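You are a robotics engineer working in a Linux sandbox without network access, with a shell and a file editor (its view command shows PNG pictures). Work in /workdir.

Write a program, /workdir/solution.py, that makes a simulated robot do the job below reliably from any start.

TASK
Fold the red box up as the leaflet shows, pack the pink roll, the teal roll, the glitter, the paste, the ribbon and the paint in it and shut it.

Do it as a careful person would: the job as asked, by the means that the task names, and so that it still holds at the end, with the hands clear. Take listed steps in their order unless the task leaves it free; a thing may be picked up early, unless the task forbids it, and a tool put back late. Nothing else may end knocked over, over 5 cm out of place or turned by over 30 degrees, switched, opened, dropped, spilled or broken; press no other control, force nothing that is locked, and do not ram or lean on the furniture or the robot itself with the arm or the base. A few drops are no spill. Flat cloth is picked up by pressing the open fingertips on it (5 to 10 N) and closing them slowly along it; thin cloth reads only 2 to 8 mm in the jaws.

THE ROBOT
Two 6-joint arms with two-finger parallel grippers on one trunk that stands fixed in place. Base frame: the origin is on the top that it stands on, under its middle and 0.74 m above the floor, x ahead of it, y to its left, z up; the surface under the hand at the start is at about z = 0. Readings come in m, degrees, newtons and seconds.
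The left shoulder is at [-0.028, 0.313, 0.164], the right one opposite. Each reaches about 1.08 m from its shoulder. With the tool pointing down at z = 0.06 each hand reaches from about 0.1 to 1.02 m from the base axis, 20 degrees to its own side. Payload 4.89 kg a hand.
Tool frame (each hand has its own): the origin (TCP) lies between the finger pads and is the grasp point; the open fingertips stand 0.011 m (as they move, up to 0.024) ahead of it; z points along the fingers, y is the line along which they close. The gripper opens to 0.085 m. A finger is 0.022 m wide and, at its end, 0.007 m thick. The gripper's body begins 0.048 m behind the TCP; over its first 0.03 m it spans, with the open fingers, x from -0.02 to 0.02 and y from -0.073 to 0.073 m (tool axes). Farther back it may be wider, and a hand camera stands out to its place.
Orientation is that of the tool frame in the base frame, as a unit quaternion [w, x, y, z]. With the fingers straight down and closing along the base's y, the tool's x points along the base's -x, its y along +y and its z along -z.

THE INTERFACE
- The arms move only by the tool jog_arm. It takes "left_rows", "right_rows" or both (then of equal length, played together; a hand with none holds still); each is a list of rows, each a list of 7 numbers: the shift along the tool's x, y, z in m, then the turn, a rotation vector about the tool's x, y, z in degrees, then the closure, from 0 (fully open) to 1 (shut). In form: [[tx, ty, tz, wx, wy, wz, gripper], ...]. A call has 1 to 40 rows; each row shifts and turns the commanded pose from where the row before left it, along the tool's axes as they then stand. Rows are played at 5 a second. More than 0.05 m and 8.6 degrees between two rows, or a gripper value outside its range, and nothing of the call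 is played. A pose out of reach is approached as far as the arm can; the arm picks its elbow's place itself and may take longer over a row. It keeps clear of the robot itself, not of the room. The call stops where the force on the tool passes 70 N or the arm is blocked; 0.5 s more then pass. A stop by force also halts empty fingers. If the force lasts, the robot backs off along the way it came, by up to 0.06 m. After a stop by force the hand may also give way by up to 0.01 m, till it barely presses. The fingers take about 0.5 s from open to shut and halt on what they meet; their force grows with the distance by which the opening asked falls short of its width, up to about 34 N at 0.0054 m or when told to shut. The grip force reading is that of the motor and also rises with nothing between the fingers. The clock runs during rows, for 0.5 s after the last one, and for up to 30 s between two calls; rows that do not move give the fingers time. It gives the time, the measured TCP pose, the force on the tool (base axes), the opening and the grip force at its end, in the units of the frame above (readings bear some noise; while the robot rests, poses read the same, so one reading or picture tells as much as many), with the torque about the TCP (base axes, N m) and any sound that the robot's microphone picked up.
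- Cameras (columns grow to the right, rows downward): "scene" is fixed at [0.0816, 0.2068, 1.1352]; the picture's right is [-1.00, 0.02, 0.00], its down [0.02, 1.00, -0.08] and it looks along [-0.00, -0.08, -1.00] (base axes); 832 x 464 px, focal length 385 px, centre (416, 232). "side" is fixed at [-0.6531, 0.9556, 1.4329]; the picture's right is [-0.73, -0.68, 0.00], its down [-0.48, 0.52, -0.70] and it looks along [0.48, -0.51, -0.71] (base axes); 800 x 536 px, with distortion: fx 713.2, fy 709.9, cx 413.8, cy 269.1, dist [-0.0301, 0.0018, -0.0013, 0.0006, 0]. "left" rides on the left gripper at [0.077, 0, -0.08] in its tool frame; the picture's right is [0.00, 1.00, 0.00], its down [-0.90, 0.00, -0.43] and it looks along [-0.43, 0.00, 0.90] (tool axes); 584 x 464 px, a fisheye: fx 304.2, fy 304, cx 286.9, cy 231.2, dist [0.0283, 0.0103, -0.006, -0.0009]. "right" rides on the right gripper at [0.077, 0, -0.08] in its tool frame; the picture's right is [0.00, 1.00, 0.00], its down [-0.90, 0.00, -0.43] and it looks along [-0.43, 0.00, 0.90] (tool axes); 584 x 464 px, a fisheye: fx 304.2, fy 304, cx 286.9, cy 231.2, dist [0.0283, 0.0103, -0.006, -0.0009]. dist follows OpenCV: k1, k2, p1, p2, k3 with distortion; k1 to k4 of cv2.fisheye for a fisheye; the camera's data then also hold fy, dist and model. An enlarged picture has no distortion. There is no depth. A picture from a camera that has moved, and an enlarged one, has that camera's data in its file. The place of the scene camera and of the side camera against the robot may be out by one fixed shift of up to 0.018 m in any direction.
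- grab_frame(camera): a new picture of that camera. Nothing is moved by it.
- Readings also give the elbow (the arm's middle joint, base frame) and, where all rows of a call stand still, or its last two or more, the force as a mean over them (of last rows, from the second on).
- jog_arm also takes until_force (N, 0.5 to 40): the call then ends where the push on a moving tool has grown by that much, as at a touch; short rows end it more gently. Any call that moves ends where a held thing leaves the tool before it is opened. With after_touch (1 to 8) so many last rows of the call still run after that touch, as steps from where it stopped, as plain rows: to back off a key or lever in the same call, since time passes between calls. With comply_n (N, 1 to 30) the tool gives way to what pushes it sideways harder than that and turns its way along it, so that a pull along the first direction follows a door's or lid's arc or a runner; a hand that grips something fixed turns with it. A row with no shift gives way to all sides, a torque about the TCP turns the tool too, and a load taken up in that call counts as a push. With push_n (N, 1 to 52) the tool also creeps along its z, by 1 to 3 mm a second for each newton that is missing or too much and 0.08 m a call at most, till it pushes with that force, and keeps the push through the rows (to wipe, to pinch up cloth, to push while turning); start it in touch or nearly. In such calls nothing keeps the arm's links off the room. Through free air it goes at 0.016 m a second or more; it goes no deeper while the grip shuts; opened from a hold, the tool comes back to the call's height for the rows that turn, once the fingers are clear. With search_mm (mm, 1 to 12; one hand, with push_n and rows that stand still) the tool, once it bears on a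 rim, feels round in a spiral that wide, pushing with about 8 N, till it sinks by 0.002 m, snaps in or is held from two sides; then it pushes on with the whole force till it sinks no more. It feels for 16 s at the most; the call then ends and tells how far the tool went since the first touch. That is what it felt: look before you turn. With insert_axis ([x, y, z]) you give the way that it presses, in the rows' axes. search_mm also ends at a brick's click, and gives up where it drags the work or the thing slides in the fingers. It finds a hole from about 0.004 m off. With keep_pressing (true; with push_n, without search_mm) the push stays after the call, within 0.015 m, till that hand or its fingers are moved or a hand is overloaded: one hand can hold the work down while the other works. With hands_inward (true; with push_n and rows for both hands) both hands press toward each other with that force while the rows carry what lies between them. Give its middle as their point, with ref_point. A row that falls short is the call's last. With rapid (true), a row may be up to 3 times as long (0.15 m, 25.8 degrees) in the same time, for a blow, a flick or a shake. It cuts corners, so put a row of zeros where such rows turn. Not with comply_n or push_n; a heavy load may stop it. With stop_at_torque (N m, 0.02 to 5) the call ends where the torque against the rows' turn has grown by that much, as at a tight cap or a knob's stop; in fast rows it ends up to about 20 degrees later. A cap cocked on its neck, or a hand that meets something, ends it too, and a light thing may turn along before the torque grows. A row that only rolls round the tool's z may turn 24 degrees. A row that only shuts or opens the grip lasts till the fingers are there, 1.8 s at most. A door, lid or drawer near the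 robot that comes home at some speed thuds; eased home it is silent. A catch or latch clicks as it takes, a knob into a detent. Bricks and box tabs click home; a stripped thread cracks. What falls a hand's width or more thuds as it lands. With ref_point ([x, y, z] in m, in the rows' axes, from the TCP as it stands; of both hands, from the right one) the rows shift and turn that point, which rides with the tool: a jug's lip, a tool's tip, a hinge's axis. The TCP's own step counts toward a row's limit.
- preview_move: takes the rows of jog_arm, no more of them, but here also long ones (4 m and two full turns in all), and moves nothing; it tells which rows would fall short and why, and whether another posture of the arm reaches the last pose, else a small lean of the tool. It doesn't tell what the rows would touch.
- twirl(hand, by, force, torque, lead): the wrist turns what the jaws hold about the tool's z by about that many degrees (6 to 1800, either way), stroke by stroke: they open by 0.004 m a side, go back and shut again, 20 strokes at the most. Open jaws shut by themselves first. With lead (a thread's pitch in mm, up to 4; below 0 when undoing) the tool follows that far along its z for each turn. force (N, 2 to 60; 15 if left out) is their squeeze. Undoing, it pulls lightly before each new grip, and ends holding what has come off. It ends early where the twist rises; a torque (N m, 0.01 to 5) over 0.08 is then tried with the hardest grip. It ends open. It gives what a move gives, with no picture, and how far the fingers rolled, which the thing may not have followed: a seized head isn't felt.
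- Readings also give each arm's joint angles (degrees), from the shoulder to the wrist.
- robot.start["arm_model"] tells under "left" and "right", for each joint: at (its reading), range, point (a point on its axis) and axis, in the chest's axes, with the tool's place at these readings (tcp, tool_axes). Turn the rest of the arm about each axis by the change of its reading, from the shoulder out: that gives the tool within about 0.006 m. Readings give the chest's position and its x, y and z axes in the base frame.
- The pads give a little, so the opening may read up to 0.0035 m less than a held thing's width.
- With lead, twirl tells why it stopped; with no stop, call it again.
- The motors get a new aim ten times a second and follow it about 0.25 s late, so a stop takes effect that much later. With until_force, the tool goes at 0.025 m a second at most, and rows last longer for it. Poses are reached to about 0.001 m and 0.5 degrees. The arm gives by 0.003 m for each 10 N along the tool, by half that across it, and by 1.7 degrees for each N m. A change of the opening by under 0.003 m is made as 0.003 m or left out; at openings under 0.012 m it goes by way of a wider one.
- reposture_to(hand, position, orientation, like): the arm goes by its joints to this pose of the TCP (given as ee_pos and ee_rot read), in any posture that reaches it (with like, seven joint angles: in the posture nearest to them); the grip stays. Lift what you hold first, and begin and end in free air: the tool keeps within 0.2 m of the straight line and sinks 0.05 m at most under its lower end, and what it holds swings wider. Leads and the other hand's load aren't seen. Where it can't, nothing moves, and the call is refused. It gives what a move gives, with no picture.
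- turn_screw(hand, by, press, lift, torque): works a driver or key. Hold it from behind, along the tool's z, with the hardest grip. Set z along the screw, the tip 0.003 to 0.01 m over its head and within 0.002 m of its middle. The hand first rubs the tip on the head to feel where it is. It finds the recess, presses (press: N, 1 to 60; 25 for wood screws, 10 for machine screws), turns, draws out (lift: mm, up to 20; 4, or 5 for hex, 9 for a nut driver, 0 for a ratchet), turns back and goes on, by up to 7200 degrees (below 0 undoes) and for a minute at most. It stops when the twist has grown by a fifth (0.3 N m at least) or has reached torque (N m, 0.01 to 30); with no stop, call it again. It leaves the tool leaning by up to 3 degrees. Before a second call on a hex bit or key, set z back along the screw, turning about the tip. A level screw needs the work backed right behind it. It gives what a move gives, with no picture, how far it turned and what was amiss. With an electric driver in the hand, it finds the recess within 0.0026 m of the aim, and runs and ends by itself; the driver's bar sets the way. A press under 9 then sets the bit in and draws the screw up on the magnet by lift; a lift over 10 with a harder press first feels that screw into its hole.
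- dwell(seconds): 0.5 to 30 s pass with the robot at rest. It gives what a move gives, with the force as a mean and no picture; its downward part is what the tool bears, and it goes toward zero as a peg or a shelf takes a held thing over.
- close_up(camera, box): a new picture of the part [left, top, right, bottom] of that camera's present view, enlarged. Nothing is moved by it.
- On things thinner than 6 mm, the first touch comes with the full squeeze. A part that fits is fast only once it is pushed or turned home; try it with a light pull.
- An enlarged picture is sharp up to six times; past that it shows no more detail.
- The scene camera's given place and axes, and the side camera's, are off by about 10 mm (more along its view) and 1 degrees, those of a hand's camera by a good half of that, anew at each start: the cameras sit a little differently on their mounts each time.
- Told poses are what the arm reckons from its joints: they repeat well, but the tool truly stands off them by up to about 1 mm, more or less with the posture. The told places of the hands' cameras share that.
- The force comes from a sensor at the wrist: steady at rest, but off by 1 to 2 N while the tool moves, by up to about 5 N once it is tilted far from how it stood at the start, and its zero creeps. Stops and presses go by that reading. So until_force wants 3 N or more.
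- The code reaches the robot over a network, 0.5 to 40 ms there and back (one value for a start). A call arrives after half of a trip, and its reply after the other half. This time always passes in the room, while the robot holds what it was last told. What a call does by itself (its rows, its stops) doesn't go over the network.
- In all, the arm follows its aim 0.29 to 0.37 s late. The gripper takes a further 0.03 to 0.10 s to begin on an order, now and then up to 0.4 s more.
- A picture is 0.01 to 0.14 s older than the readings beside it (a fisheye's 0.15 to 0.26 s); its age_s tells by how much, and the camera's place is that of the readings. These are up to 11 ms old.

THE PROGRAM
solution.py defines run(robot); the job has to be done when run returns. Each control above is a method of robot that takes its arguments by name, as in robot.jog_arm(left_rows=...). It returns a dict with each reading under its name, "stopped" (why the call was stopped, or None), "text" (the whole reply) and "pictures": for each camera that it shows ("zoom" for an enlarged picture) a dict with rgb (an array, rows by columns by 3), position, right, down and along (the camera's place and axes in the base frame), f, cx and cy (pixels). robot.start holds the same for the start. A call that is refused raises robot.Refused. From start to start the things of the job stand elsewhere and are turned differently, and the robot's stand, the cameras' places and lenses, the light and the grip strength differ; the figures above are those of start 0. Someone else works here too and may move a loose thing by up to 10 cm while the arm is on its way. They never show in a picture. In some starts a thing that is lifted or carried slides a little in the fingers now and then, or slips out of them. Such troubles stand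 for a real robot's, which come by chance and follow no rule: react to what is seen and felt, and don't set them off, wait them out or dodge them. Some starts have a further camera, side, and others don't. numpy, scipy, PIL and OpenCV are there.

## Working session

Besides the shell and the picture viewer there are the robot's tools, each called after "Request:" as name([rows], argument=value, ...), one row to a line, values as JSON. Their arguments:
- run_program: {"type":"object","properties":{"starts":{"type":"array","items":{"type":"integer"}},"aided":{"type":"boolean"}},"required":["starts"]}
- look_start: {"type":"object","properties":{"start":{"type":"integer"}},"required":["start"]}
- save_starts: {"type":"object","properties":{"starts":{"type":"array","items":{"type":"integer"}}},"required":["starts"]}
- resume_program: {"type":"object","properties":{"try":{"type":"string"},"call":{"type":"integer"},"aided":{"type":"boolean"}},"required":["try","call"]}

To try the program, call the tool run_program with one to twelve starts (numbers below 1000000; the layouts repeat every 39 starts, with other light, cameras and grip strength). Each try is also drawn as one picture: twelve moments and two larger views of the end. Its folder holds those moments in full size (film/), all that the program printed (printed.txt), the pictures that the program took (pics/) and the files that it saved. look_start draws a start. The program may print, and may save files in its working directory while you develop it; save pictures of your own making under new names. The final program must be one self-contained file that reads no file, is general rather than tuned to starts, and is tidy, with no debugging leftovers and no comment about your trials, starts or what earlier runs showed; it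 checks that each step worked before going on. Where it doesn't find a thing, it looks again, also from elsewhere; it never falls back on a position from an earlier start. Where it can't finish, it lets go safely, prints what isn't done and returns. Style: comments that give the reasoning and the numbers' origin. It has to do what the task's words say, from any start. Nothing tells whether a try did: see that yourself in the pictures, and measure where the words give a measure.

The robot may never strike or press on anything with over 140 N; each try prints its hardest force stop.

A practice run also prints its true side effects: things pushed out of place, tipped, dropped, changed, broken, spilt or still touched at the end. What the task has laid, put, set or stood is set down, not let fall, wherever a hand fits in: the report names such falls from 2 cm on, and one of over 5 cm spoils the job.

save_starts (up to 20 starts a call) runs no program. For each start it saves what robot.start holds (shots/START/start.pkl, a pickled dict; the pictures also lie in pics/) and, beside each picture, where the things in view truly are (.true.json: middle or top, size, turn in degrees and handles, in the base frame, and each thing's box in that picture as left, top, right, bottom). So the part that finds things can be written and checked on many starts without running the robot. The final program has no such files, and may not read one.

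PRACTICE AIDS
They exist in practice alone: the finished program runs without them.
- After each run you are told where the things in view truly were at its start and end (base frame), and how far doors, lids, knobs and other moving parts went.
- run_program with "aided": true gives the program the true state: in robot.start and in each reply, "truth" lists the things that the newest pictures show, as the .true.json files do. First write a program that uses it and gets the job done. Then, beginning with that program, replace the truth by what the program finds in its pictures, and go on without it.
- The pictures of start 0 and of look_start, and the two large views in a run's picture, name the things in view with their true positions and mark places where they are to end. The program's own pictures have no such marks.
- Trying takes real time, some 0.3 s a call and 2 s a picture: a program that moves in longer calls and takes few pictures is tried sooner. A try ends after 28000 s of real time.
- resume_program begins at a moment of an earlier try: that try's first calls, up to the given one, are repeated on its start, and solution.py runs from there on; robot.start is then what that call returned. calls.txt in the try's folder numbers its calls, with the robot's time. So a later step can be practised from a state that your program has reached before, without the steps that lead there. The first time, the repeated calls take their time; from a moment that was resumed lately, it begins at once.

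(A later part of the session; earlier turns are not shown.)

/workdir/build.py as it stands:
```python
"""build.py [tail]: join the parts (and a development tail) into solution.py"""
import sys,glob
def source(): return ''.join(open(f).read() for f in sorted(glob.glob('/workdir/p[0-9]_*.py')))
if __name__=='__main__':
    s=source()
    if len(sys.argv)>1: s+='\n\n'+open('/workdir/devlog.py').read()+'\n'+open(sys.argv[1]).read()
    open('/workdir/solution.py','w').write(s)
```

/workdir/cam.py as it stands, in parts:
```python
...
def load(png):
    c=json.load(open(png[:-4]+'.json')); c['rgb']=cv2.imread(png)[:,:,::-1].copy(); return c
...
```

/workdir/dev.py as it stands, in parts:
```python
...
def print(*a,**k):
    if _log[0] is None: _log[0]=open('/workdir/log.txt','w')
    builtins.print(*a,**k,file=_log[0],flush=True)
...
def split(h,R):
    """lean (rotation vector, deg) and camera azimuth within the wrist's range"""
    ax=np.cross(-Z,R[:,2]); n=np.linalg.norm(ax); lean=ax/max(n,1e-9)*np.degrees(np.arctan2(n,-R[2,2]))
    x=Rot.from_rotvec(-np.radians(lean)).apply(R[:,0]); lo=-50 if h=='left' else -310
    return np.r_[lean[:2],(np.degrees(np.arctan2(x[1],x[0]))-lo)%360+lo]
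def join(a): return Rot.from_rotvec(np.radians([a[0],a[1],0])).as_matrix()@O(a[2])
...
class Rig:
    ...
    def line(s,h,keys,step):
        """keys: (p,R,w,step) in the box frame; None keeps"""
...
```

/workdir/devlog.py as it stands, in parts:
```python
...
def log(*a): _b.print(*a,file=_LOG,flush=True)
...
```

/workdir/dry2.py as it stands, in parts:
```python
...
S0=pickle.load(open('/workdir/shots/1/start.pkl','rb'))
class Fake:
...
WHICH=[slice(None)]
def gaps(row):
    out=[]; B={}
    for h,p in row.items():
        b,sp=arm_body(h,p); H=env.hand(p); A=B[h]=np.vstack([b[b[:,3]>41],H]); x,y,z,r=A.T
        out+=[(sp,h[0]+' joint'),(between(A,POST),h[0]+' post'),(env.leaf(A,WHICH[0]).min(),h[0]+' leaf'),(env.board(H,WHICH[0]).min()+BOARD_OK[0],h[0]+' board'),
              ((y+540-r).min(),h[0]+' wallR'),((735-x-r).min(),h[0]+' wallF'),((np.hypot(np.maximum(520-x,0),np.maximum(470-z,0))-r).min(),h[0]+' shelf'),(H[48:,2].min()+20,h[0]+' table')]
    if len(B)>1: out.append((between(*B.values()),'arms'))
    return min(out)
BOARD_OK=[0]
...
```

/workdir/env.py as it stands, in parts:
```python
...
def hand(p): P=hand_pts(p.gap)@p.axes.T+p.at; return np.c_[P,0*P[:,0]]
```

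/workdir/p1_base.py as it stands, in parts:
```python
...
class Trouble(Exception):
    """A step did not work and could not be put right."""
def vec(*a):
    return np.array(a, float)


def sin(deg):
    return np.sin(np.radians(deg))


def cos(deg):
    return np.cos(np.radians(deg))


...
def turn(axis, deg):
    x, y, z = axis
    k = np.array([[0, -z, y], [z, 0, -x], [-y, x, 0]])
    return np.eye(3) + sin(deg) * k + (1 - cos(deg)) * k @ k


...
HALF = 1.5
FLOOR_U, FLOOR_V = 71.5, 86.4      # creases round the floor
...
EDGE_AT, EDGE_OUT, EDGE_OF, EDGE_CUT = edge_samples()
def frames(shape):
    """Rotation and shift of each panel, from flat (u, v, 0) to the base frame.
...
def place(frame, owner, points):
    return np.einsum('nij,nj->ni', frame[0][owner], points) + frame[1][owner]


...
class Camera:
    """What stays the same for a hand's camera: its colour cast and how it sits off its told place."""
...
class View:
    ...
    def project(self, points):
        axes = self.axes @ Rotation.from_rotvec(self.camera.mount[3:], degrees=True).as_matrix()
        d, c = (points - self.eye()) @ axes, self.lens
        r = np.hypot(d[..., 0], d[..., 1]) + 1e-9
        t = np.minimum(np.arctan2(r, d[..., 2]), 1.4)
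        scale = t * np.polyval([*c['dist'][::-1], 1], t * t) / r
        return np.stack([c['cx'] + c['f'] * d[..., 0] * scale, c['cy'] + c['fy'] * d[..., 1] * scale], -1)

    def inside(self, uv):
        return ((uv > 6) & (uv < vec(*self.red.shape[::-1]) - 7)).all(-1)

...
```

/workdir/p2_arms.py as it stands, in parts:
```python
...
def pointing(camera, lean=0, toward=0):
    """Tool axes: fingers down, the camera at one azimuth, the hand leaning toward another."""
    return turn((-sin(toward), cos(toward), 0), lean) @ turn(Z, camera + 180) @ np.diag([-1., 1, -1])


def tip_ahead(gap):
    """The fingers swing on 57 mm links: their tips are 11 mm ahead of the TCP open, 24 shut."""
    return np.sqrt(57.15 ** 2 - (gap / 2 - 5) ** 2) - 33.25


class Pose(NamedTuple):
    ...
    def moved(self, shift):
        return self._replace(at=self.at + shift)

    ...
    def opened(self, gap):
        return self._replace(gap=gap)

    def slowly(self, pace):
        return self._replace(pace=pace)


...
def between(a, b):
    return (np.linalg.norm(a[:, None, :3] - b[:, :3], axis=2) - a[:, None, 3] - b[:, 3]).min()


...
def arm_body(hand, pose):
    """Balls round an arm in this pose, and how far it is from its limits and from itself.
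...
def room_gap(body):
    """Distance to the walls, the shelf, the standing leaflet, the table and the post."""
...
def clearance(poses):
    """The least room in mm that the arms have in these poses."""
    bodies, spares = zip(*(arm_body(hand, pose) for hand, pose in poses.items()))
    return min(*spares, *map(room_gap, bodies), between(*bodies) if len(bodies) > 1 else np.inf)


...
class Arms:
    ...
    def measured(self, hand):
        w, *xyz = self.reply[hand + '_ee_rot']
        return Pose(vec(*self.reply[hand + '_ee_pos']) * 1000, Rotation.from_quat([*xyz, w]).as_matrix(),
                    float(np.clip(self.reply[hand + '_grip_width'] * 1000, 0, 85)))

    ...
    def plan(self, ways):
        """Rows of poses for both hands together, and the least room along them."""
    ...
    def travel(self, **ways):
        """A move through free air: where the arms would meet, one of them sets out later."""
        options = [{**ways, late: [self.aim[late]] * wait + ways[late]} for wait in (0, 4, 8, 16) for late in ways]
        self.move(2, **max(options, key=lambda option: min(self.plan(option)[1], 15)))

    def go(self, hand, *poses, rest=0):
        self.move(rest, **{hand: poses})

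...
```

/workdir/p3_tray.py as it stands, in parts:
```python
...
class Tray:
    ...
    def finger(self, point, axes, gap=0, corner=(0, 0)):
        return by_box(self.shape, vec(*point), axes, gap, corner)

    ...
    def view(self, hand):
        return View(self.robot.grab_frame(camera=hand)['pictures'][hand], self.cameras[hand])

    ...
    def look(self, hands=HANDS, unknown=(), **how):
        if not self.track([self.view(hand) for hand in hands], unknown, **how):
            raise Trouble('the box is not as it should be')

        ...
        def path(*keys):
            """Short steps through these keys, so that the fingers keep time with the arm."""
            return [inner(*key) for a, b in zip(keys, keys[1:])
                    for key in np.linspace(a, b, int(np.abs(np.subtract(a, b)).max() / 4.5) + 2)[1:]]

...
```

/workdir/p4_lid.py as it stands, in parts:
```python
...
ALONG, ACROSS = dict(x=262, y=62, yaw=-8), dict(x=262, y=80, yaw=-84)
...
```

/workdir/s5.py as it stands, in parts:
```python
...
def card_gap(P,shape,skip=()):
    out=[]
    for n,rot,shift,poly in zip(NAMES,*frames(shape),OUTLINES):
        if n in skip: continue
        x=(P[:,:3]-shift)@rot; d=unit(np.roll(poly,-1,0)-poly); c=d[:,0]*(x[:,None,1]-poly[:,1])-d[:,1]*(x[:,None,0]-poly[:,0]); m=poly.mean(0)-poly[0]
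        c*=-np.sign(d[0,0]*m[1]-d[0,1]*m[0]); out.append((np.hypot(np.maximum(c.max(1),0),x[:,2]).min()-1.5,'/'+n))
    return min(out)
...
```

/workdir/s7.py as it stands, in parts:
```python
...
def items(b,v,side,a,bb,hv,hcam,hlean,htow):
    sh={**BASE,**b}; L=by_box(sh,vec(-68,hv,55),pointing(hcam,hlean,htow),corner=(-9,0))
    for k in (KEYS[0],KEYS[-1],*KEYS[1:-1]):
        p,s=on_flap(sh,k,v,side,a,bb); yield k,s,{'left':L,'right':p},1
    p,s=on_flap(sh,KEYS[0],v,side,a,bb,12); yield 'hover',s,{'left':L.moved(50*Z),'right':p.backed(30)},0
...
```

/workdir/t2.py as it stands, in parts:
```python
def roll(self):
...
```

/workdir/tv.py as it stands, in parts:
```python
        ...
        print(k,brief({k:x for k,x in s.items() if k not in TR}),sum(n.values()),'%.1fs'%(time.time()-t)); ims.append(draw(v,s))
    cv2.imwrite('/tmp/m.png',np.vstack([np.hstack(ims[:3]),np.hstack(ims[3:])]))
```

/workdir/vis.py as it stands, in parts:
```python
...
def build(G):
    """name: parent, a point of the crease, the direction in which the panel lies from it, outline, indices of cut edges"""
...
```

```bash
cd /workdir && cat > p5_goods.py <<'E'


# ---------------------------------------------------------------- the goods
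class Good(NamedTuple):
    hue: tuple        # of its own colour, in degrees; none for white
    ring: tuple       # radii on its top between which that colour lies
    rim: float        # radius of the sharpest circle on its top; 0 for the oblong paint
    width: float      # across the fingers
    slot: tuple       # u and v of its place in the box, and the azimuth from there to the box's middle


# Sizes in mm, measured in the pictures. The slots leave 6 mm between goods and fingers, and stay clear
# of flap and wings. The fingers are 28 mm thick at the walls' height, so they close along the nearest wall.
GOODS = {'pink roll': Good((308, 345), (9, 18), 21, 42, (4, 57, -90)),
         'teal roll': Good((148, 188), (9, 18), 21, 42, (4, -57, 90)),
         'glitter': Good((215, 250), (16, 20), 15.5, 39, (-34, 28, 0)),
         'paste': Good((), (13, 17), 19.5, 39, (-34, -28, 0)),
         'ribbon': Good((37, 65), (8, 15), 20, 40, (44, 31, 180)),
         'paint': Good((255, 300), (9, 17), 0, 46, (46, -27, 180))}
TALL = 18.5                        # all of them are about this high
BOARD, FLOOR = 8, 2 * HALF         # heights of the cork board and of the box's floor


class Spot(NamedTuple):
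    at: np.ndarray        # middle of the underside
    yaw: float            # of the paint's long side


def on_circle(radius, count=24):
    angles = np.arange(count) * 360 / count
    return radius * np.c_[cos(angles), sin(angles), np.zeros(count)]


def colours(view, points):
    uv = view.project(points).astype(np.float32)
    return cv2.remap(view.rgb, uv, None, cv2.INTER_LINEAR) * view.inside(uv)[..., None]


def likeness(rgb, good):
    """For each pixel of a top view at 1 mm a pixel: how much it looks like the middle of this good, 0 to 1."""
    hue, tint, light = np.moveaxis(cv2.cvtColor(rgb, cv2.COLOR_RGB2HSV), -1, 0)
    radius = np.hypot(*np.mgrid[-36:37, -36:37])

    def mean(image, inner, outer):
        ring = ((radius >= inner) & (radius <= outer)).astype(np.float32)
        return cv2.filter2D(image.astype(np.float32), -1, ring / ring.sum())

    if good.hue:
        own = (hue > good.hue[0]) & (hue < good.hue[1]) & (tint > (0.22 if good.rim else 0.1)) & (light > 30)
        return mean(own, *good.ring) - mean(own, 30, 36)
    # The table is pale too, but the paste is lighter than what lies round it, on every side, and bears dark print.
    level = cv2.GaussianBlur(np.log(light + 10), (0, 0), 1.5)
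    steps = [np.roll(level, np.int32(15 * way[:2]), (0, 1)) - np.roll(level, np.int32(24 * way[:2]), (0, 1)) for way in on_circle(1, 16)]
    printed = mean(level, *good.ring) - mean(level, 0, 7) > 0.05
    return np.clip(np.array(steps) / 0.15, -1, 1).mean(0) * mean(tint < 0.2, good.ring[0], 18) ** 4 * printed


def top_edge(good, yaw):
    """Points along the sharp outline of a good's top, and the way out at each."""
    if good.rim:
        return on_circle(good.rim), on_circle(1)
    out = np.repeat(on_circle(1, 4), 6, 0)
    points = (out + np.cross(Z, out) * np.tile(np.linspace(-0.8, 0.8, 6), 4)[:, None]) * vec(23, 17, 0)
    return points @ turn(Z, yaw).T, out @ turn(Z, yaw).T


def find(view, good, near, reach):
    """Where this view shows the good within reach of a place, or None."""
    grid = np.stack(np.mgrid[-reach:reach + 1, -reach:reach + 1, :1], -1)[:, :, 0] + vec(*near[:2], BOARD + TALL)
    score = likeness(colours(view, grid), good)
    if score.max() < 0.42:      # the goods score 0.55 and more, other things under 0.3
        return None
    top, eye = grid.reshape(-1, 3)[score.argmax()], view.eye()
    # What it stands on gives its height: cork is orange, card red, the table grey.
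    hue, tint, _ = cv2.cvtColor(colours(view, (top - TALL * Z + on_circle(32))[None]), cv2.COLOR_RGB2HSV)[0].T
    cork, card = ((tint > 0.3) & (abs((hue - h + 180) % 360 - 180) < 11) for h in (27, 2))
    foot = BOARD if cork.mean() > 0.3 else FLOOR if card.mean() > 0.3 else 0
    top, yaw = eye + (top - eye) * (eye[2] - foot - TALL) / (eye[2] - top[2]), 0
    for step, yaws in ((1.5, np.arange(0, 180, 6)), (0.5, np.arange(-4, 5))):
        middles = top + step * np.stack(np.mgrid[-4:5, -4:5, :1], -1).reshape(-1, 1, 3)
        yaws = [0] if good.rim else yaw + yaws
        sharpness = []
        for points, out in (top_edge(good, a) for a in yaws):
            inner, outer = (colours(view, middles + points + side * out) for side in (-1.5, 1.5))
            sharpness.append(np.sqrt(abs(inner - outer).sum(2) / (inner + outer + 10).sum(2)).sum(1))
        i, j = np.unravel_index(np.argmax(sharpness), np.shape(sharpness))
        top, yaw = middles[j, 0], yaws[i]
    return Spot(top - TALL * Z, yaw)
E
cat > /tmp/g3.py <<'E'
import sys,os,time; sys.path.insert(0,'/workdir'); os.chdir('/workdir')
import build,pickle,glob
exec(build.source())
np.set_printoptions(linewidth=200,precision=1,suppress=True)
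_l=likeness; SC=[0]
def likeness(*a): SC[0]=_l(*a); return SC[0]
for f in sorted(glob.glob('runs/031_start*/views.pkl')):
    start,vs=pickle.load(open(f,'rb'))
    for h,p,T in vs:
        v=View(p,Camera(start['pictures'][h])); TR={}
        for t in T:
            if 'box' in t['name'] or 'board' in t['name'] or 'leaf' in t['name']: continue
            TR[t['name'] if t['name']!='roll' else ('pink roll' if t['centre'][1]>-0.18 else 'teal roll')]=t
        out=[]; t0=time.time()
        for n,g in GOODS.items():
            s=find(v,g,vec(170,-120),250); sc=SC[0].copy(); i,j=np.unravel_index(sc.argmax(),sc.shape); m=sc.max(); sc[max(0,i-25):i+25,max(0,j-25):j+25]=0
            e='' if s is None else '(%.0f %.0f z%d%s)'%(*((s.at[:2]-vec(*TR[n]['centre'][:2])*1000) if n in TR else s.at[:2]),s.at[2],' %.0f'%((s.yaw-TR[n]['yaw']+90)%180-90) if n=='paint' else '')
            out.append('%s %.2f/%.2f%s'%(n[:3],m,sc.max(),e))
        print(f[14:16],' '.join(out),'%.1fs'%(time.time()-t0))
E
python3 /tmp/g3.py
```

```text
0/ pin 1.00/0.25(9 0 z8) tea 0.00/0.00 gli 0.52/0.43(7 8 z8) pas 0.35/0.33 rib 0.40/0.09 pai 0.12/0.11 0.8s
0/ pin 1.00/0.21(7 -2 z8) tea 0.39/0.24 gli 0.75/0.21(6 -1 z8) pas 1.00/0.62(6 0 z8) rib 0.81/0.07(4 -0 z8) pai 0.65/0.27(5 1 z8 0) 0.9s
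0/ pin 0.05/0.04 tea 0.00/0.00 gli 0.57/0.16(4 -2 z8) pas 0.58/0.51(-93 191 z0) rib 0.86/0.07(3 -2 z8) pai 0.86/0.27(4 0 z8 0) 0.8s
10 pin 1.00/0.24(-2 1 z8) tea 0.00/0.00 gli 0.47/0.15(-4 5 z8) pas 0.38/0.27 rib 0.08/0.00 pai 0.09/0.09 0.7s
10 pin 1.00/0.19(-0 -0 z8) tea 1.00/0.20(-2 0 z8) gli 0.73/0.14(-0 -0 z8) pas 1.00/0.64(-2 -2 z8) rib 0.84/0.06(0 -2 z8) pai 0.87/0.29(-1 -2 z8 -1) 0.8s
10 pin 1.00/0.19(-0 0 z7) tea 0.00/0.00 gli 0.76/0.20(-0 0 z7) pas 0.82/0.71(-2 -2 z7) rib 0.88/0.07(0 -2 z7) pai 0.87/0.29(-1 -2 z7 -1) 0.8s
11 pin 1.00/0.24(4 -2 z8) tea 0.00/0.00 gli 0.42/0.40(3 3 z8) pas 0.20/0.15 rib 0.00/0.00 pai 0.10/0.09 0.8s
11 pin 1.00/0.20(4 -4 z8) tea 0.86/0.22(4 -4 z8) gli 0.79/0.14(3 -3 z8) pas 1.00/0.74(3 -2 z8) rib 0.78/0.06(2 -4 z8) pai 0.85/0.25(2 -3 z8 0) 0.8s
11 pin 0.88/0.22(4 -6 z8) tea 0.00/0.00 gli 0.73/0.23(2 -4 z8) pas 0.63/0.59(-192 271 z0) rib 0.88/0.08(1 -6 z8) pai 0.86/0.28(1 -4 z8 -1) 0.8s
12 pin 1.00/0.27(-2 -1 z8) tea 0.00/0.00 gli 0.33/0.17 pas 0.27/0.24 rib 0.00/0.00 pai 0.12/0.09 0.7s
12 pin 1.00/0.21(2 2 z8) tea 0.70/0.25(2 0 z8) gli 0.74/0.12(4 2 z8) pas 1.00/0.59(2 -1 z8) rib 0.83/0.07(5 0 z8) pai 0.87/0.30(4 -1 z8 0) 0.8s
12 pin 0.40/0.22 tea 0.00/0.00 gli 0.72/0.18(4 0 z8) pas 0.74/0.52(-198 296 z0) rib 0.86/0.08(5 0 z8) pai 0.85/0.30(4 -2 z8 0) 0.8s
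2/ pin 0.78/0.29(-5 2 z8) tea 0.00/0.00 gli 0.56/0.49(-217 158 z0) pas 0.47/0.30(-21 79 z8) rib 0.81/0.09(-4 3 z8) pai 0.13/0.12 0.7s
2/ pin 1.00/0.22(-5 4 z8) tea 0.33/0.23 gli 0.76/0.17(-4 5 z8) pas 1.00/0.62(-4 4 z8) rib 0.84/0.06(-4 4 z8) pai 0.85/0.29(-4 3 z8 -1) 0.7s
2/ pin 0.18/0.12 tea 0.00/0.00 gli 0.64/0.25(-4 4 z8) pas 0.96/0.52(-4 4 z8) rib 0.86/0.08(-2 5 z8) pai 0.84/0.29(-4 4 z8 0) 0.6s
3/ pin 1.00/0.24(6 4 z8) tea 0.00/0.00 gli 0.56/0.46(3 7 z8) pas 0.25/0.24 rib 0.51/0.07(2 4 z8) pai 0.14/0.12 0.6s
3/ pin 1.00/0.19(4 -2 z8) tea 0.40/0.24 gli 0.71/0.29(1 -2 z8) pas 1.00/0.36(2 1 z8) rib 0.75/0.04(-2 -2 z8) pai 0.52/0.19(-2 2 z8 0) 0.7s
3/ pin 0.24/0.18 tea 0.00/0.00 gli 0.51/0.22(0 -2 z8) pas 0.63/0.43(-99 186 z0) rib 0.89/0.04(-4 -3 z8) pai 0.88/0.28(-2 2 z8 0) 0.8s
4/ pin 0.96/0.28(4 -6 z8) tea 0.00/0.00 gli 0.42/0.23(4 -2 z8) pas 0.22/0.20 rib 0.30/0.09 pai 0.16/0.11 0.7s
4/ pin 1.00/0.19(5 -6 z8) tea 0.95/0.22(6 -6 z8) gli 0.77/0.13(5 -5 z8) pas 1.00/0.56(6 -6 z8) rib 0.87/0.08(6 -5 z8) pai 0.85/0.31(6 -6 z8 0) 0.7s
4/ pin 1.00/0.21(4 -6 z8) tea 0.00/0.00 gli 0.71/0.24(4 -6 z8) pas 0.72/0.54(-205 267 z0) rib 0.86/0.06(4 -6 z8) pai 0.84/0.30(4 -6 z8 0) 0.7s
5/ pin 0.98/0.28(2 -11 z8) tea 0.00/0.00 gli 0.40/0.17 pas 0.21/0.16 rib 0.07/0.01 pai 0.11/0.11 0.7s
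5/ pin 1.00/0.20(2 -10 z8) tea 0.86/0.25(2 -10 z8) gli 0.74/0.13(1 -9 z8) pas 1.00/0.69(2 -9 z8) rib 0.82/0.08(2 -8 z8) pai 0.66/0.21(2 -9 z8 0) 0.8s
5/ pin 0.99/0.20(-1 -10 z8) tea 0.00/0.00 gli 0.64/0.20(-0 -9 z8) pas 0.60/0.57(-121 178 z0) rib 0.87/0.09(-0 -9 z8) pai 0.86/0.29(0 -9 z8 0) 0.7s
6/ pin 1.00/0.25(3 -2 z8) tea 0.00/0.00 gli 0.46/0.16(0 2 z8) pas 0.38/0.19 rib 0.24/0.08 pai 0.09/0.09 0.5s
6/ pin 1.00/0.19(0 -4 z8) tea 0.77/0.23(2 -2 z8) gli 0.76/0.10(-0 -3 z8) pas 1.00/0.46(0 -2 z8) rib 0.84/0.10(-1 -2 z8) pai 0.85/0.26(-0 -2 z8 0) 0.6s
6/ pin 0.91/0.21(-0 -4 z8) tea 0.00/0.00 gli 0.65/0.18(-2 -3 z8) pas 0.66/0.58(-198 270 z0) rib 0.90/0.09(-3 -2 z8) pai 0.88/0.30(-2 -2 z8 0) 0.7s
7/ pin 0.67/0.33(0 -12 z8) tea 0.00/0.00 gli 0.19/0.16 pas 0.16/0.13 rib 0.00/0.00 pai 0.13/0.10 0.7s
7/ pin 1.00/0.20(0 -10 z8) tea 1.00/0.19(2 -10 z8) gli 0.81/0.11(2 -9 z8) pas 1.00/0.69(2 -11 z8) rib 0.84/0.08(4 -8 z8) pai 0.86/0.25(4 -10 z8 1) 0.7s
7/ pin 1.00/0.19(-1 -9 z8) tea 0.00/0.00 gli 0.79/0.22(0 -8 z8) pas 1.00/0.71(1 -10 z8) rib 0.89/0.09(2 -8 z8) pai 0.85/0.31(2 -10 z8 0) 0.7s
8/ pin 1.00/0.23(9 8 z8) tea 0.00/0.00 gli 0.58/0.51(6 11 z8) pas 0.36/0.25 rib 0.81/0.05(4 9 z8) pai 0.15/0.11 0.6s
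8/ pin 1.00/0.18(6 2 z8) tea 0.29/0.19 gli 0.63/0.19(3 2 z8) pas 1.00/0.61(2 6 z8) rib 0.87/0.04(-0 2 z8) pai 0.86/0.26(0 6 z8 0) 0.8s
8/ pin 0.06/0.03 tea 0.00/0.00 gli 0.60/0.16(3 1 z8) pas 0.58/0.55(-116 189 z0) rib 0.89/0.03(-1 1 z8) pai 0.87/0.25(-1 6 z8 0) 0.8s
9/ pin 1.00/0.24(7 -4 z8) tea 0.00/0.00 gli 0.43/0.38(-245 152 z0) pas 0.37/0.22 rib 0.00/0.00 pai 0.10/0.09 0.7s
9/ pin 1.00/0.20(7 -3 z8) tea 0.97/0.20(7 -2 z8) gli 0.78/0.13(6 -2 z8) pas 1.00/0.70(7 -4 z8) rib 0.86/0.07(8 -2 z8) pai 0.85/0.29(8 -4 z8 0) 0.9s
9/ pin 0.78/0.24(6 -4 z8) tea 0.00/0.00 gli 0.75/0.23(6 -3 z8) pas 0.54/0.52(-122 191 z0) rib 0.91/0.09(7 -3 z8) pai 0.85/0.29(7 -4 z8 1) 0.7s
```

```bash
cd /workdir && cat > /tmp/g4.py <<'E'
exec(open('/tmp/g3.py').read().split("for f in sorted")[0])
tiles=[]
for f in sorted(glob.glob('runs/031_start*/views.pkl')):
    start,vs=pickle.load(open(f,'rb'))
    for h,p,T in vs:
        v=View(p,Camera(start['pictures'][h]))
        for n in('paste','glitter'):
            find(v,GOODS[n],vec(170,-120),250); sc=SC[0].copy()
            t=[t for t in T if t['name']==n]
            if t: i,j=np.int32(vec(*t[0]['centre'][:2])*1000-(170,-120)+250); sc[max(0,i-25):i+25,max(0,j-25):j+25]=0
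            i,j=np.unravel_index(sc.argmax(),sc.shape)
            if sc.max()>(0.55 if n=='paste' else 0.35):
                g=np.stack(np.mgrid[-40:40:0.5,-40:40:0.5,:1],-1)[:,:,0]+vec(i-80,j-370,26.5); im=np.clip(colours(v,g),0,255).astype(np.uint8)[...,::-1].copy()
                cv2.putText(im,'%s %.2f %d %d'%(n[:3],sc.max(),i-80,j-370),(2,12),0,0.4,(0,255,255)); tiles.append(im)
tiles+=[0*tiles[0]]*(-len(tiles)%10)
cv2.imwrite('/tmp/m.png',np.vstack([np.hstack(tiles[i:i+10]) for i in range(0,len(tiles),10)]))
E
python3 /tmp/g4.py
```

```text
(no output)
```

View /tmp/m.png

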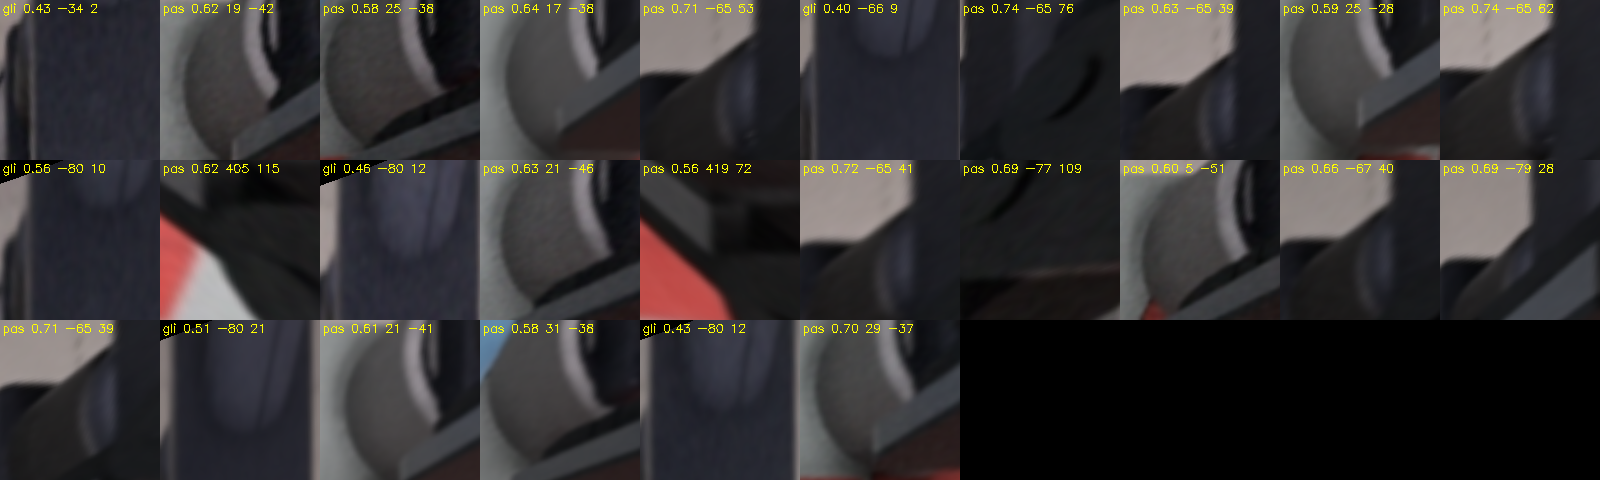

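```bash
cd /workdir && python3 - <<'E'
s=open('p5_goods.py').read()
s=s.replace("Good((215, 250), (16, 20)","Good((215, 236), (16, 20)")
s=s.replace("""    return np.clip(np.array(steps) / 0.15, -1, 1).mean(0) * mean(tint < 0.2, good.ring[0], 18) ** 4 * printed""",
"""    return (np.clip(np.array(steps) / 0.15, -1, 1).mean(0) * mean((tint < 0.2) & (light > 60), *good.ring)) ** 3 * printed""")
s=s.replace("""    score = likeness(colours(view, grid), good)
    if score.max() < 0.42:      # the goods score 0.55 and more, other things under 0.3
        return None
    top, eye = grid.reshape(-1, 3)[score.argmax()], view.eye()
""","""    within = np.s_[36:-36, 36:-36]
    score = likeness(colours(view, grid), good)[within]
    if score.max() < 0.45:      # the goods score 0.55 and more, other things under 0.35
        return None
    top, eye = grid[within].reshape(-1, 3)[score.argmax()], view.eye()
""")
s=s.replace("""    grid = np.stack(np.mgrid[-reach:reach + 1, -reach:reach + 1, :1], -1)[:, :, 0] + vec(*near[:2], BOARD + TALL)
""","""    span = slice(-reach - 36, reach + 37)
    grid = np.stack(np.mgrid[span, span, :1], -1)[:, :, 0] + vec(*near[:2], BOARD + TALL)
""")
s+='''

def around(good, spot, camera, lean):
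    """The fingers round a good, 3 mm above what it stands on. They lean only about their closing line."""
    axes = pointing(camera, lean, camera)
    pad = spot.at + Z * (3 + 11 * abs(sin(lean)) + 5)      # the place on the pads 5 mm from their tips
    return Pose(pad - axes[:, 2] * (tip_ahead(good.width) - 5), axes, good.width + 20)


# The right arm waits turned far to the left, or its shoulder would overhang the goods.
WAITING = Pose(vec(545, -85, 215), pointing(-25, 38, 150))
ABOVE = 90 * Z      # from a grip up to where the good clears the walls


class Job(Box):
    """The left hand packs the goods."""

    def __init__(self, robot):
        super().__init__(robot)
        self.spots = {}

    def slot(self, name):
        u, v, _ = GOODS[name].slot
        return Spot(vec(self.shape['x'], self.shape['y'], FLOOR) + turn(Z, self.shape['yaw']) @ vec(u, v, 0), 0)

    def packed(self, name):
        if name not in self.spots:
            return False
        u, v, _ = (self.spots[name].at - vec(self.shape['x'], self.shape['y'], 0)) @ turn(Z, self.shape['yaw'])
        return abs(u) < FLOOR_U and abs(v) < FLOOR_V

    def seek(self, name):
        """Look over the table for all goods whose places are not known, from further places if this one is missing."""
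        for at, camera in ((vec(170, -145, 240), 265), (vec(270, 20, 240), 250), (vec(300, -170, 240), 180),
                           (vec(250, 110, 290), 100), (vec(150, -160, 200), 30)):
            if name in self.spots:
                return
            self.arms.travel(left=[*self.clear('left'), Pose(at, pointing(camera), 85)], right=[WAITING])
            view = self.view('left')
            for other in GOODS.keys() - self.spots.keys():
                if spot := find(view, GOODS[other], at, 260):
                    self.spots[other] = spot
        if name not in self.spots:
            raise Trouble(f'the {name} is not to be seen')

    def clear(self, hand):
        aim = self.arms.aim[hand]
        return [aim.moved(Z * (110 - aim.at[2]))] if aim.at[2] < 105 else []

    def grip_for(self, name):
        """The camera's azimuth and the lean with the most room for picking this good up, and its azimuth in the box.

        In the box the hand may lean only toward the middle, which settles which way round it goes in."""
        good, spot = GOODS[name], self.spots[name]
        inward = self.shape['yaw'] + good.slot[2]
        card = place(frames(self.shape), EDGE_OF, EDGE_AT)
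        things = np.vstack([np.c_[card, 0 * card[:, 0]]] + [[*(s.at + 12 * Z), 24] for n, s in self.spots.items() if n != name])
        options = []
        for camera in np.arange(-45, 290, 15) if good.rim else (spot.yaw + 90) % 180 + vec(-180, 0, 180):
            for lean in (0, 11, -11, 21, -21):
                pose = around(good, spot, camera, lean)
                fingers = np.array([[*pose.at + pose.axes @ vec(0, side * (pose.gap / 2 + out), ahead), 11]
                                    for side in (1, -1) for out, ahead in ((-2, 10), (8, -10), (20, -30))])
                room = min(30, 4 * between(fingers, things), -1e3 * (not -50 < camera < 310) + 30,
                           *(clearance({'left': p, 'right': WAITING}) for p in (pose, pose.moved(ABOVE))))
                for way in (0, 180) if lean == 0 else (180 * (lean < 0),):
                    laid = (inward + way + 50) % 360 - 50
                    options.append((room - abs(lean) / 4 - abs(laid - camera) / 30, camera, lean, way))
        return max(options)[1:]

    def gripping(self, name):
        return self.arms.aim['left'].gap == 0 and abs(self.arms.measured('left').gap - GOODS[name].width + 1) < 5

    def pick(self, name):
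        """Tells the lean and the way round for the box, or None if the good was not where it had been."""
        arms, good = self.arms, GOODS[name]
        self.seek(name)
        camera, lean, way = self.grip_for(name)
        planned = self.spots.pop(name)
        arms.travel(left=[*self.clear('left'), around(good, planned, camera, lean).moved(ABOVE)], right=[WAITING])
        if not (spot := find(self.view('left'), good, planned.at, 120)):
            return None
        twist = (spot.yaw - planned.yaw + 90) % 180 - 90
        if np.linalg.norm(spot.at - planned.at) > 15 or abs(twist) > 10:
            self.spots[name] = spot
            return None
        grip = around(good, spot, camera + twist, lean)
        arms.go('left', grip.moved(30 * Z).slowly(30), grip.moved(6 * Z).slowly(12), grip.slowly(3), grip.opened(0), rest=2)
        took = self.gripping(name)
        arms.go('left', *[grip] * 2 * (not took), grip.moved(ABOVE).opened(grip.gap * (not took)).slowly(23))
        return (lean, way) if self.gripping(name) else None

    def lay(self, name, lean, way):
        arms, good = self.arms, GOODS[name]

        def laid():
            return around(good, self.slot(name), self.shape['yaw'] + good.slot[2] + way, lean).opened(0)

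        arms.go('left', laid().moved(ABOVE).slowly(25), rest=2)
        self.look()
        if self.gripping(name):
            down = laid()
            loose = down.opened(good.width + 7)
            arms.go('left', down.moved(ABOVE), down.moved(28 * Z).slowly(21), down.moved(4 * Z).slowly(8),
                    down.moved(-Z).slowly(2.5), down, loose, loose, loose, loose.moved(30 * Z).slowly(15),
                    loose.moved(ABOVE).opened(70), rest=2)
        if spot := find(self.view('left'), good, self.slot(name).at, 120):
            self.spots[name] = spot

    def pack(self, name):
        for _ in range(6):
            if grip := self.pick(name):
                self.lay(name, *grip)
            if self.packed(name):
                return
        raise Trouble(f'the {name} could not be packed')
'''
open('p5_goods.py','w').write(s)
E
python3 /tmp/g3.py | awk 'NR%3!=1' | cut -c1-200 | head -12
cat > dry4.py <<'E'
from dry3 import *
import dry3
from s8 import at
G=Job.pack.__globals__
SH={**T,'left wing':84,'right wing':84,'back wall':36,'lid':5,'flap':56,**ALONG}
K=[0]; CUR=[0]; OUT=[]
def _find(view,good,near,reach):
    n=next(n for n in GOODS if GOODS[n]==good)
    if J[0].arms.aim['left'].gap==70: return J[0].slot(n)
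    return Spot(at(K[0],n.split()[0])+8*Z,env.BOARD[K[0]][2]+90)
G['find']=_find; Job.gripping=lambda s,n:s.arms.aim['left'].gap==0
dry2.BOARD_OK[0]=99
def move(self,rest=0,**ways):
    rows,room=self.plan(ways); f=sys._getframe(1)
    while f.f_code.co_name in('go','travel'): f=f.f_back
    w=min(((*gaps(r),i) for i,r in enumerate(rows))); c=min((*card_gap(env.hand(r['left']),J[0].shape,('floor',)),i) for i,r in enumerate(rows)); c2=min((*card_gap(env.hand(r['right']),J[0].shape),i) for i,r in enumerate(rows))
    OUT.append((CUR[0],f.f_code.co_name,f.f_lineno,len(rows),round(room),round(w[0]),w[1],round(c[0]),c[1],round(c2[0]))); self.aim=dict(rows[-1]); self.robot.t+=0.5+0.2*(len(rows)+rest)
Arms.move=move
for k in map(int,sys.argv[1:]):
    K[0]=k; dry2.WHICH[0]=slice(k,k+1); OUT.clear(); r=Fake(S0); j=J[0]=Job(r); j.shape=dict(SH)
    j.arms.aim={'left':j.finger((-67.5,5,120),pointing(90)),'right':Pose(vec(450,-260,150),pointing(-40))}
    _g=j.grip_for; GR=[]; j.grip_for=lambda n:(GR.append(tuple(map(round,_g(n)))),_g(n))[1]
    for n in GOODS: CUR[0]=n; j.pack(n)
    if len(sys.argv)==2:
        for o in OUT: print(o)
    print(k,'%.0fs'%r.t,GR,min(OUT,key=lambda o:o[4])[:5],min(OUT,key=lambda o:o[5])[5:7],min(OUT,key=lambda o:o[7])[7:9],flush=True)
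E
python3 dry4.py 35
```

```text
0/ pin 1.00/0.21(7 -2 z8) tea 0.39/0.24 gli 0.68/0.14(6 -1 z8) pas 1.00/0.65(6 0 z8) rib 0.81/0.07(4 -0 z8) pai 0.65/0.27(5 1 z8 0) 1.0s
0/ pin 0.05/0.04 tea 0.00/0.00 gli 0.50/0.36(4 -2 z8) pas 0.08/0.07 rib 0.86/0.07(3 -2 z8) pai 0.86/0.27(4 0 z8 0) 0.9s
10 pin 1.00/0.19(-0 -0 z8) tea 1.00/0.20(-2 0 z8) gli 0.69/0.14(-0 -0 z8) pas 1.00/0.65(-2 -2 z8) rib 0.84/0.06(0 -2 z8) pai 0.87/0.29(-1 -2 z8 -1) 0.7s
10 pin 1.00/0.19(-0 0 z7) tea 0.00/0.00 gli 0.71/0.20(-0 0 z7) pas 0.90/0.62(-2 -2 z7) rib 0.88/0.07(0 -2 z7) pai 0.87/0.29(-1 -2 z7 -1) 0.8s
11 pin 1.00/0.20(4 -4 z8) tea 0.86/0.22(4 -4 z8) gli 0.73/0.14(3 -3 z8) pas 1.00/0.49(3 -2 z8) rib 0.78/0.06(2 -4 z8) pai 0.85/0.25(2 -3 z8 0) 0.8s
11 pin 0.88/0.22(4 -6 z8) tea 0.00/0.00 gli 0.69/0.22(2 -4 z8) pas 0.50/0.47(13 66 z8) rib 0.88/0.08(1 -6 z8) pai 0.86/0.28(1 -4 z8 -1) 0.8s
12 pin 1.00/0.21(2 2 z8) tea 0.70/0.25(2 0 z8) gli 0.72/0.12(4 2 z8) pas 1.00/0.79(2 -1 z8) rib 0.83/0.07(5 0 z8) pai 0.87/0.30(4 -1 z8 0) 0.8s
12 pin 0.40/0.22 tea 0.00/0.00 gli 0.70/0.18(4 0 z8) pas 0.82/0.13(10 76 z8) rib 0.86/0.08(5 0 z8) pai 0.85/0.30(4 -2 z8 0) 0.9s
2/ pin 1.00/0.22(-5 4 z8) tea 0.33/0.23 gli 0.69/0.15(-4 5 z8) pas 1.00/0.82(-4 4 z8) rib 0.84/0.06(-4 4 z8) pai 0.85/0.29(-4 3 z8 -1) 0.9s
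2/ pin 0.18/0.12 tea 0.00/0.00 gli 0.61/0.32(-4 4 z8) pas 0.95/0.93(-4 4 z8) rib 0.86/0.08(-2 5 z8) pai 0.84/0.29(-4 4 z8 0) 0.9s
3/ pin 1.00/0.19(4 -2 z8) tea 0.40/0.24 gli 0.60/0.23(1 -2 z8) pas 1.00/0.26(2 1 z8) rib 0.75/0.04(-2 -2 z8) pai 0.52/0.19(-2 2 z8 0) 0.9s
3/ pin 0.24/0.18 tea 0.00/0.00 gli 0.43/0.19 pas 0.27/0.24 rib 0.89/0.04(-4 -3 z8) pai 0.88/0.28(-2 2 z8 0) 0.9s
('pink roll', 'seek', 1084, 22, 47, 47, 'l joint', 92, '/front wall', 82)
('pink roll', 'pick', 1126, 11, 38, 36, 'arms', 133, '/inner wall', 89)
('pink roll', 'pick', 1134, 7, 37, 32, 'l post', 98, '/wall top', 89)
('pink roll', 'pick', 1136, 4, 45, 41, 'l post', 109, '/wall top', 89)
('pink roll', 'lay', 1145, 18, 25, 24, 'arms', 42, '/inner wall', 89)
('pink roll', 'lay', 1150, 17, 29, 29, 'arms', 12, '/wall top', 89)
('teal roll', 'pick', 1126, 10, 25, 24, 'arms', 48, '/right side', 89)
('teal roll', 'pick', 1134, 7, 32, 32, 'l post', 109, '/right front ear', 89)
('teal roll', 'pick', 1136, 4, 35, 35, 'l post', 109, '/right front ear', 89)
('teal roll', 'lay', 1145, 13, 42, 42, 'arms', 41, '/right side', 89)
('teal roll', 'lay', 1150, 17, 39, 29, 'l table', 12, '/wall top', 89)
('glitter', 'pick', 1126, 13, 38, 38, 'arms', 43, '/right side', 89)
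('glitter', 'pick', 1134, 7, 33, 33, 'l post', 70, '/right front ear', 89)
('glitter', 'pick', 1136, 4, 38, 36, 'l post', 78, '/right front ear', 89)
('glitter', 'lay', 1145, 11, 47, 47, 'l post', 41, '/inner wall', 89)
('glitter', 'lay', 1150, 17, 37, 30, 'l table', 6, '/left side', 89)
('paste', 'pick', 1126, 10, 29, 29, 'arms', 46, '/inner wall', 89)
('paste', 'pick', 1134, 7, 37, 36, 'l table', 109, '/right front ear', 89)
('paste', 'pick', 1136, 4, 29, 29, 'arms', 109, '/right front ear', 89)
('paste', 'lay', 1145, 16, 20, 19, 'arms', 42, '/right side', 89)
('paste', 'lay', 1150, 17, 28, 25, 'l leaf', 5, '/right side', 89)
('ribbon', 'pick', 1126, 24, 20, 20, 'arms', 45, '/right side', 89)
('ribbon', 'pick', 1134, 7, 45, 36, 'l table', 49, '/right front ear', 89)
('ribbon', 'pick', 1136, 4, 40, 40, 'arms', 62, '/inner wall', 89)
('ribbon', 'lay', 1145, 11, 50, 49, 'arms', 43, '/right side', 89)
('ribbon', 'lay', 1150, 17, 39, 30, 'l table', 3, '/left side', 89)
('paint', 'pick', 1126, 8, -4, -4, 'arms', 48, '/right side', 89)
('paint', 'pick', 1134, 7, 3, 3, 'arms', 129, '/inner wall', 89)
('paint', 'pick', 1136, 4, -4, -4, 'arms', 138, '/inner wall', 89)
('paint', 'lay', 1145, 11, 19, 19, 'arms', 41, '/right side', 89)
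('paint', 'lay', 1150, 17, 38, 29, 'l table', 2, '/right side', 89)
35 95s [(195, -21, 180), (45, 21, 0), (165, 0, 180), (105, 11, 0), (165, 11, 0), (182, 21, 0)] ('paint', 'pick', 1126, 8, -4) (-4, 'arms') (2, '/right side')
```

```bash
cd /workdir && sed -i "s/Good((), (13, 17)/Good((), (15, 18)/" p5_goods.py && python3 /tmp/g3.py | grep -o 'pas [0-9./]*' | tr '\n' ' '; cat > s9.py <<'E'
from s8 import *
sh={**T,'left wing':84,'right wing':84,'back wall':36,'lid':5,'flap':56,**ALONG}
C=card(sh)
def bodies(p,cams,leans):
    out=[]
    for c in cams:
        for l in leans:
            g=around(GOODS['paste'],Spot(p+8*Z,0),c,l); (b,s),(b2,s2)=arm_body('left',g),arm_body('left',g.moved(ABOVE)); own=min(s,s2,room_gap(b),room_gap(b2))
            if own>20: out.append((own,c,l,np.vstack([b[-40:],b2[-40:]])))
    return out
cams=(-30,0,30,60,90,120,150,180,210,240,270); LE=(0,-11,11,-21,21)
B=[bodies(p,cams,LE) for p in (vec(52,-236,0),vec(46,-210,0),vec(48,-160,0),vec(125,-225,0),vec(215,-140,0))]+[bodies(vec(200,-235,0),(-13,167),LE),bodies(vec(215,-205,0),(13,193),LE)]
inbox=np.vstack([arm_body('left',around(g,Spot(vec(262,62,3)+turn(Z,-8)@vec(*g.slot[:2],0),0),g.slot[2]-8+w,l).moved(ABOVE))[0][-40:] for n,g in GOODS.items() for w,l in((0,11),(180,-11),(0,0))+((0,21),(180,-21))*('roll' in n)]+[arm_body('left',Pose(vec(170,-145,240),pointing(265)))[0][-40:]])
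rng=np.random.default_rng(int(sys.argv[1])); t=time.time(); res=[]
while time.time()-t<120:
    q=(rng.integers(430,690),rng.integers(-260,60),rng.integers(40,330),rng.integers(-200,20),rng.integers(0,60),rng.integers(60,200))
    R=Pose(vec(*q[:3]),pointing(*q[3:])); b,s=arm_body('right',R); c0=min(s,room_gap(b),between(b,C))
    if c0<25 or (ib:=between(b,inbox))<30: continue
    r=[]
    for L in B:
        r.append(max((round(min(o,between(b,x))),c,l) for o,c,l,x in L))
        if r[-1][0]<15: break
    else: res.append((min(x[0] for x in r),*map(int,q),round(c0),round(ib),r))
for r in sorted(res,reverse=True)[:7]: print(r)
E
for i in 1 2; do OMP_NUM_THREADS=1 python3 s9.py $i > /tmp/s9_$i.txt & done; wait; cat /tmp/s9_*.txt
```

```text
pas 0.02/0.02 pas 1.00/0.65 pas 0.08/0.05 pas 0.02/0.01 pas 1.00/0.26 pas 0.66/0.15 pas 0.02/0.00 pas 1.00/0.20 pas 0.45/0.24 pas 0.03/0.01 pas 1.00/0.22 pas 0.10/0.07 pas 0.02/0.02 pas 1.00/0.20 pas 0.88/0.14 pas 0.01/0.01 pas 1.00/0.24 pas 0.25/0.21 pas 0.01/0.01 pas 1.00/0.26 pas 0.15/0.13 pas 0.02/0.01 pas 1.00/0.08 pas 0.21/0.15 pas 0.01/0.01 pas 1.00/0.31 pas 0.17/0.12 pas 0.02/0.01 pas 1.00/0.14 pas 0.18/0.17 pas 0.01/0.01 pas 1.00/0.12 pas 0.22/0.15 pas 0.04/0.02 pas 1.00/0.35 pas 0.15/0.09 (45, 486, 0, 298, -132, 37, 130, 48, 31, [(45, 30, 21), (45, 0, 21), (45, 180, -21), (45, 240, -11), (45, 270, -11), (45, 167, 11), (45, 193, 11)])
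(45, 456, 55, 307, -23, 21, 160, 38, 33, [(45, 30, 21), (45, 0, 21), (45, 180, -21), (45, 240, -11), (45, 270, -11), (45, 167, 11), (45, 193, 11)])
(44, 493, -34, 312, -85, 44, 122, 27, 36, [(44, 30, 21), (44, 30, 21), (45, 180, -21), (45, 240, -21), (45, 270, -11), (45, 167, -11), (45, 193, 11)])
(44, 468, 25, 328, -118, 18, 148, 46, 45, [(45, 30, 21), (44, 30, 21), (45, 180, -21), (45, 240, -11), (45, 270, -11), (45, 167, 11), (45, 193, 11)])
(44, 465, -49, 304, -137, 31, 132, 55, 40, [(45, 30, 21), (44, 30, 21), (45, 180, -21), (45, 240, -11), (45, 270, -11), (45, 167, 11), (45, 193, 21)])
(44, 461, -58, 316, -117, 27, 154, 55, 37, [(45, 30, 21), (44, 30, 21), (45, 180, -21), (45, 240, -21), (45, 270, -11), (45, 167, 21), (45, 193, 21)])
(44, 459, -59, 289, -88, 32, 116, 50, 43, [(44, 30, 21), (44, 30, 21), (45, 180, -21), (45, 240, -21), (45, 270, -11), (45, 167, 11), (45, 193, 11)])
(45, 496, -62, 328, -179, 52, 128, 46, 31, [(45, 30, 21), (45, 0, 21), (45, 180, -21), (45, 240, -11), (45, 270, -11), (45, 167, 11), (45, 193, 11)])
(45, 489, -1, 296, -142, 31, 149, 55, 32, [(45, 30, 21), (45, 0, 21), (45, 180, -21), (45, 240, -11), (45, 270, -11), (45, 167, 11), (45, 193, 11)])
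(44, 505, -81, 314, -127, 44, 132, 39, 36, [(45, 30, 21), (44, 30, 21), (45, 180, -21), (45, 240, -21), (45, 270, -11), (45, 167, 11), (45, 193, 11)])
(44, 494, -51, 287, -67, 32, 153, 55, 31, [(45, 30, 21), (44, 30, 21), (45, 180, -21), (45, 240, -21), (45, 240, 21), (45, 167, 11), (45, 193, 21)])
(44, 478, 1, 273, 2, 22, 164, 55, 33, [(44, 30, 21), (44, 30, 21), (45, 180, -21), (45, 240, -21), (45, 270, -11), (45, 167, 11), (45, 193, 11)])
(44, 474, -13, 326, -137, 23, 144, 49, 55, [(45, 30, 21), (44, 30, 21), (45, 180, -21), (45, 240, -21), (45, 270, -11), (45, 167, 11), (45, 193, 11)])
(44, 474, -57, 306, -163, 32, 143, 55, 42, [(45, 30, 21), (44, 30, 21), (45, 180, -21), (45, 240, -21), (45, 270, -11), (45, 167, 21), (45, 193, 21)])
```

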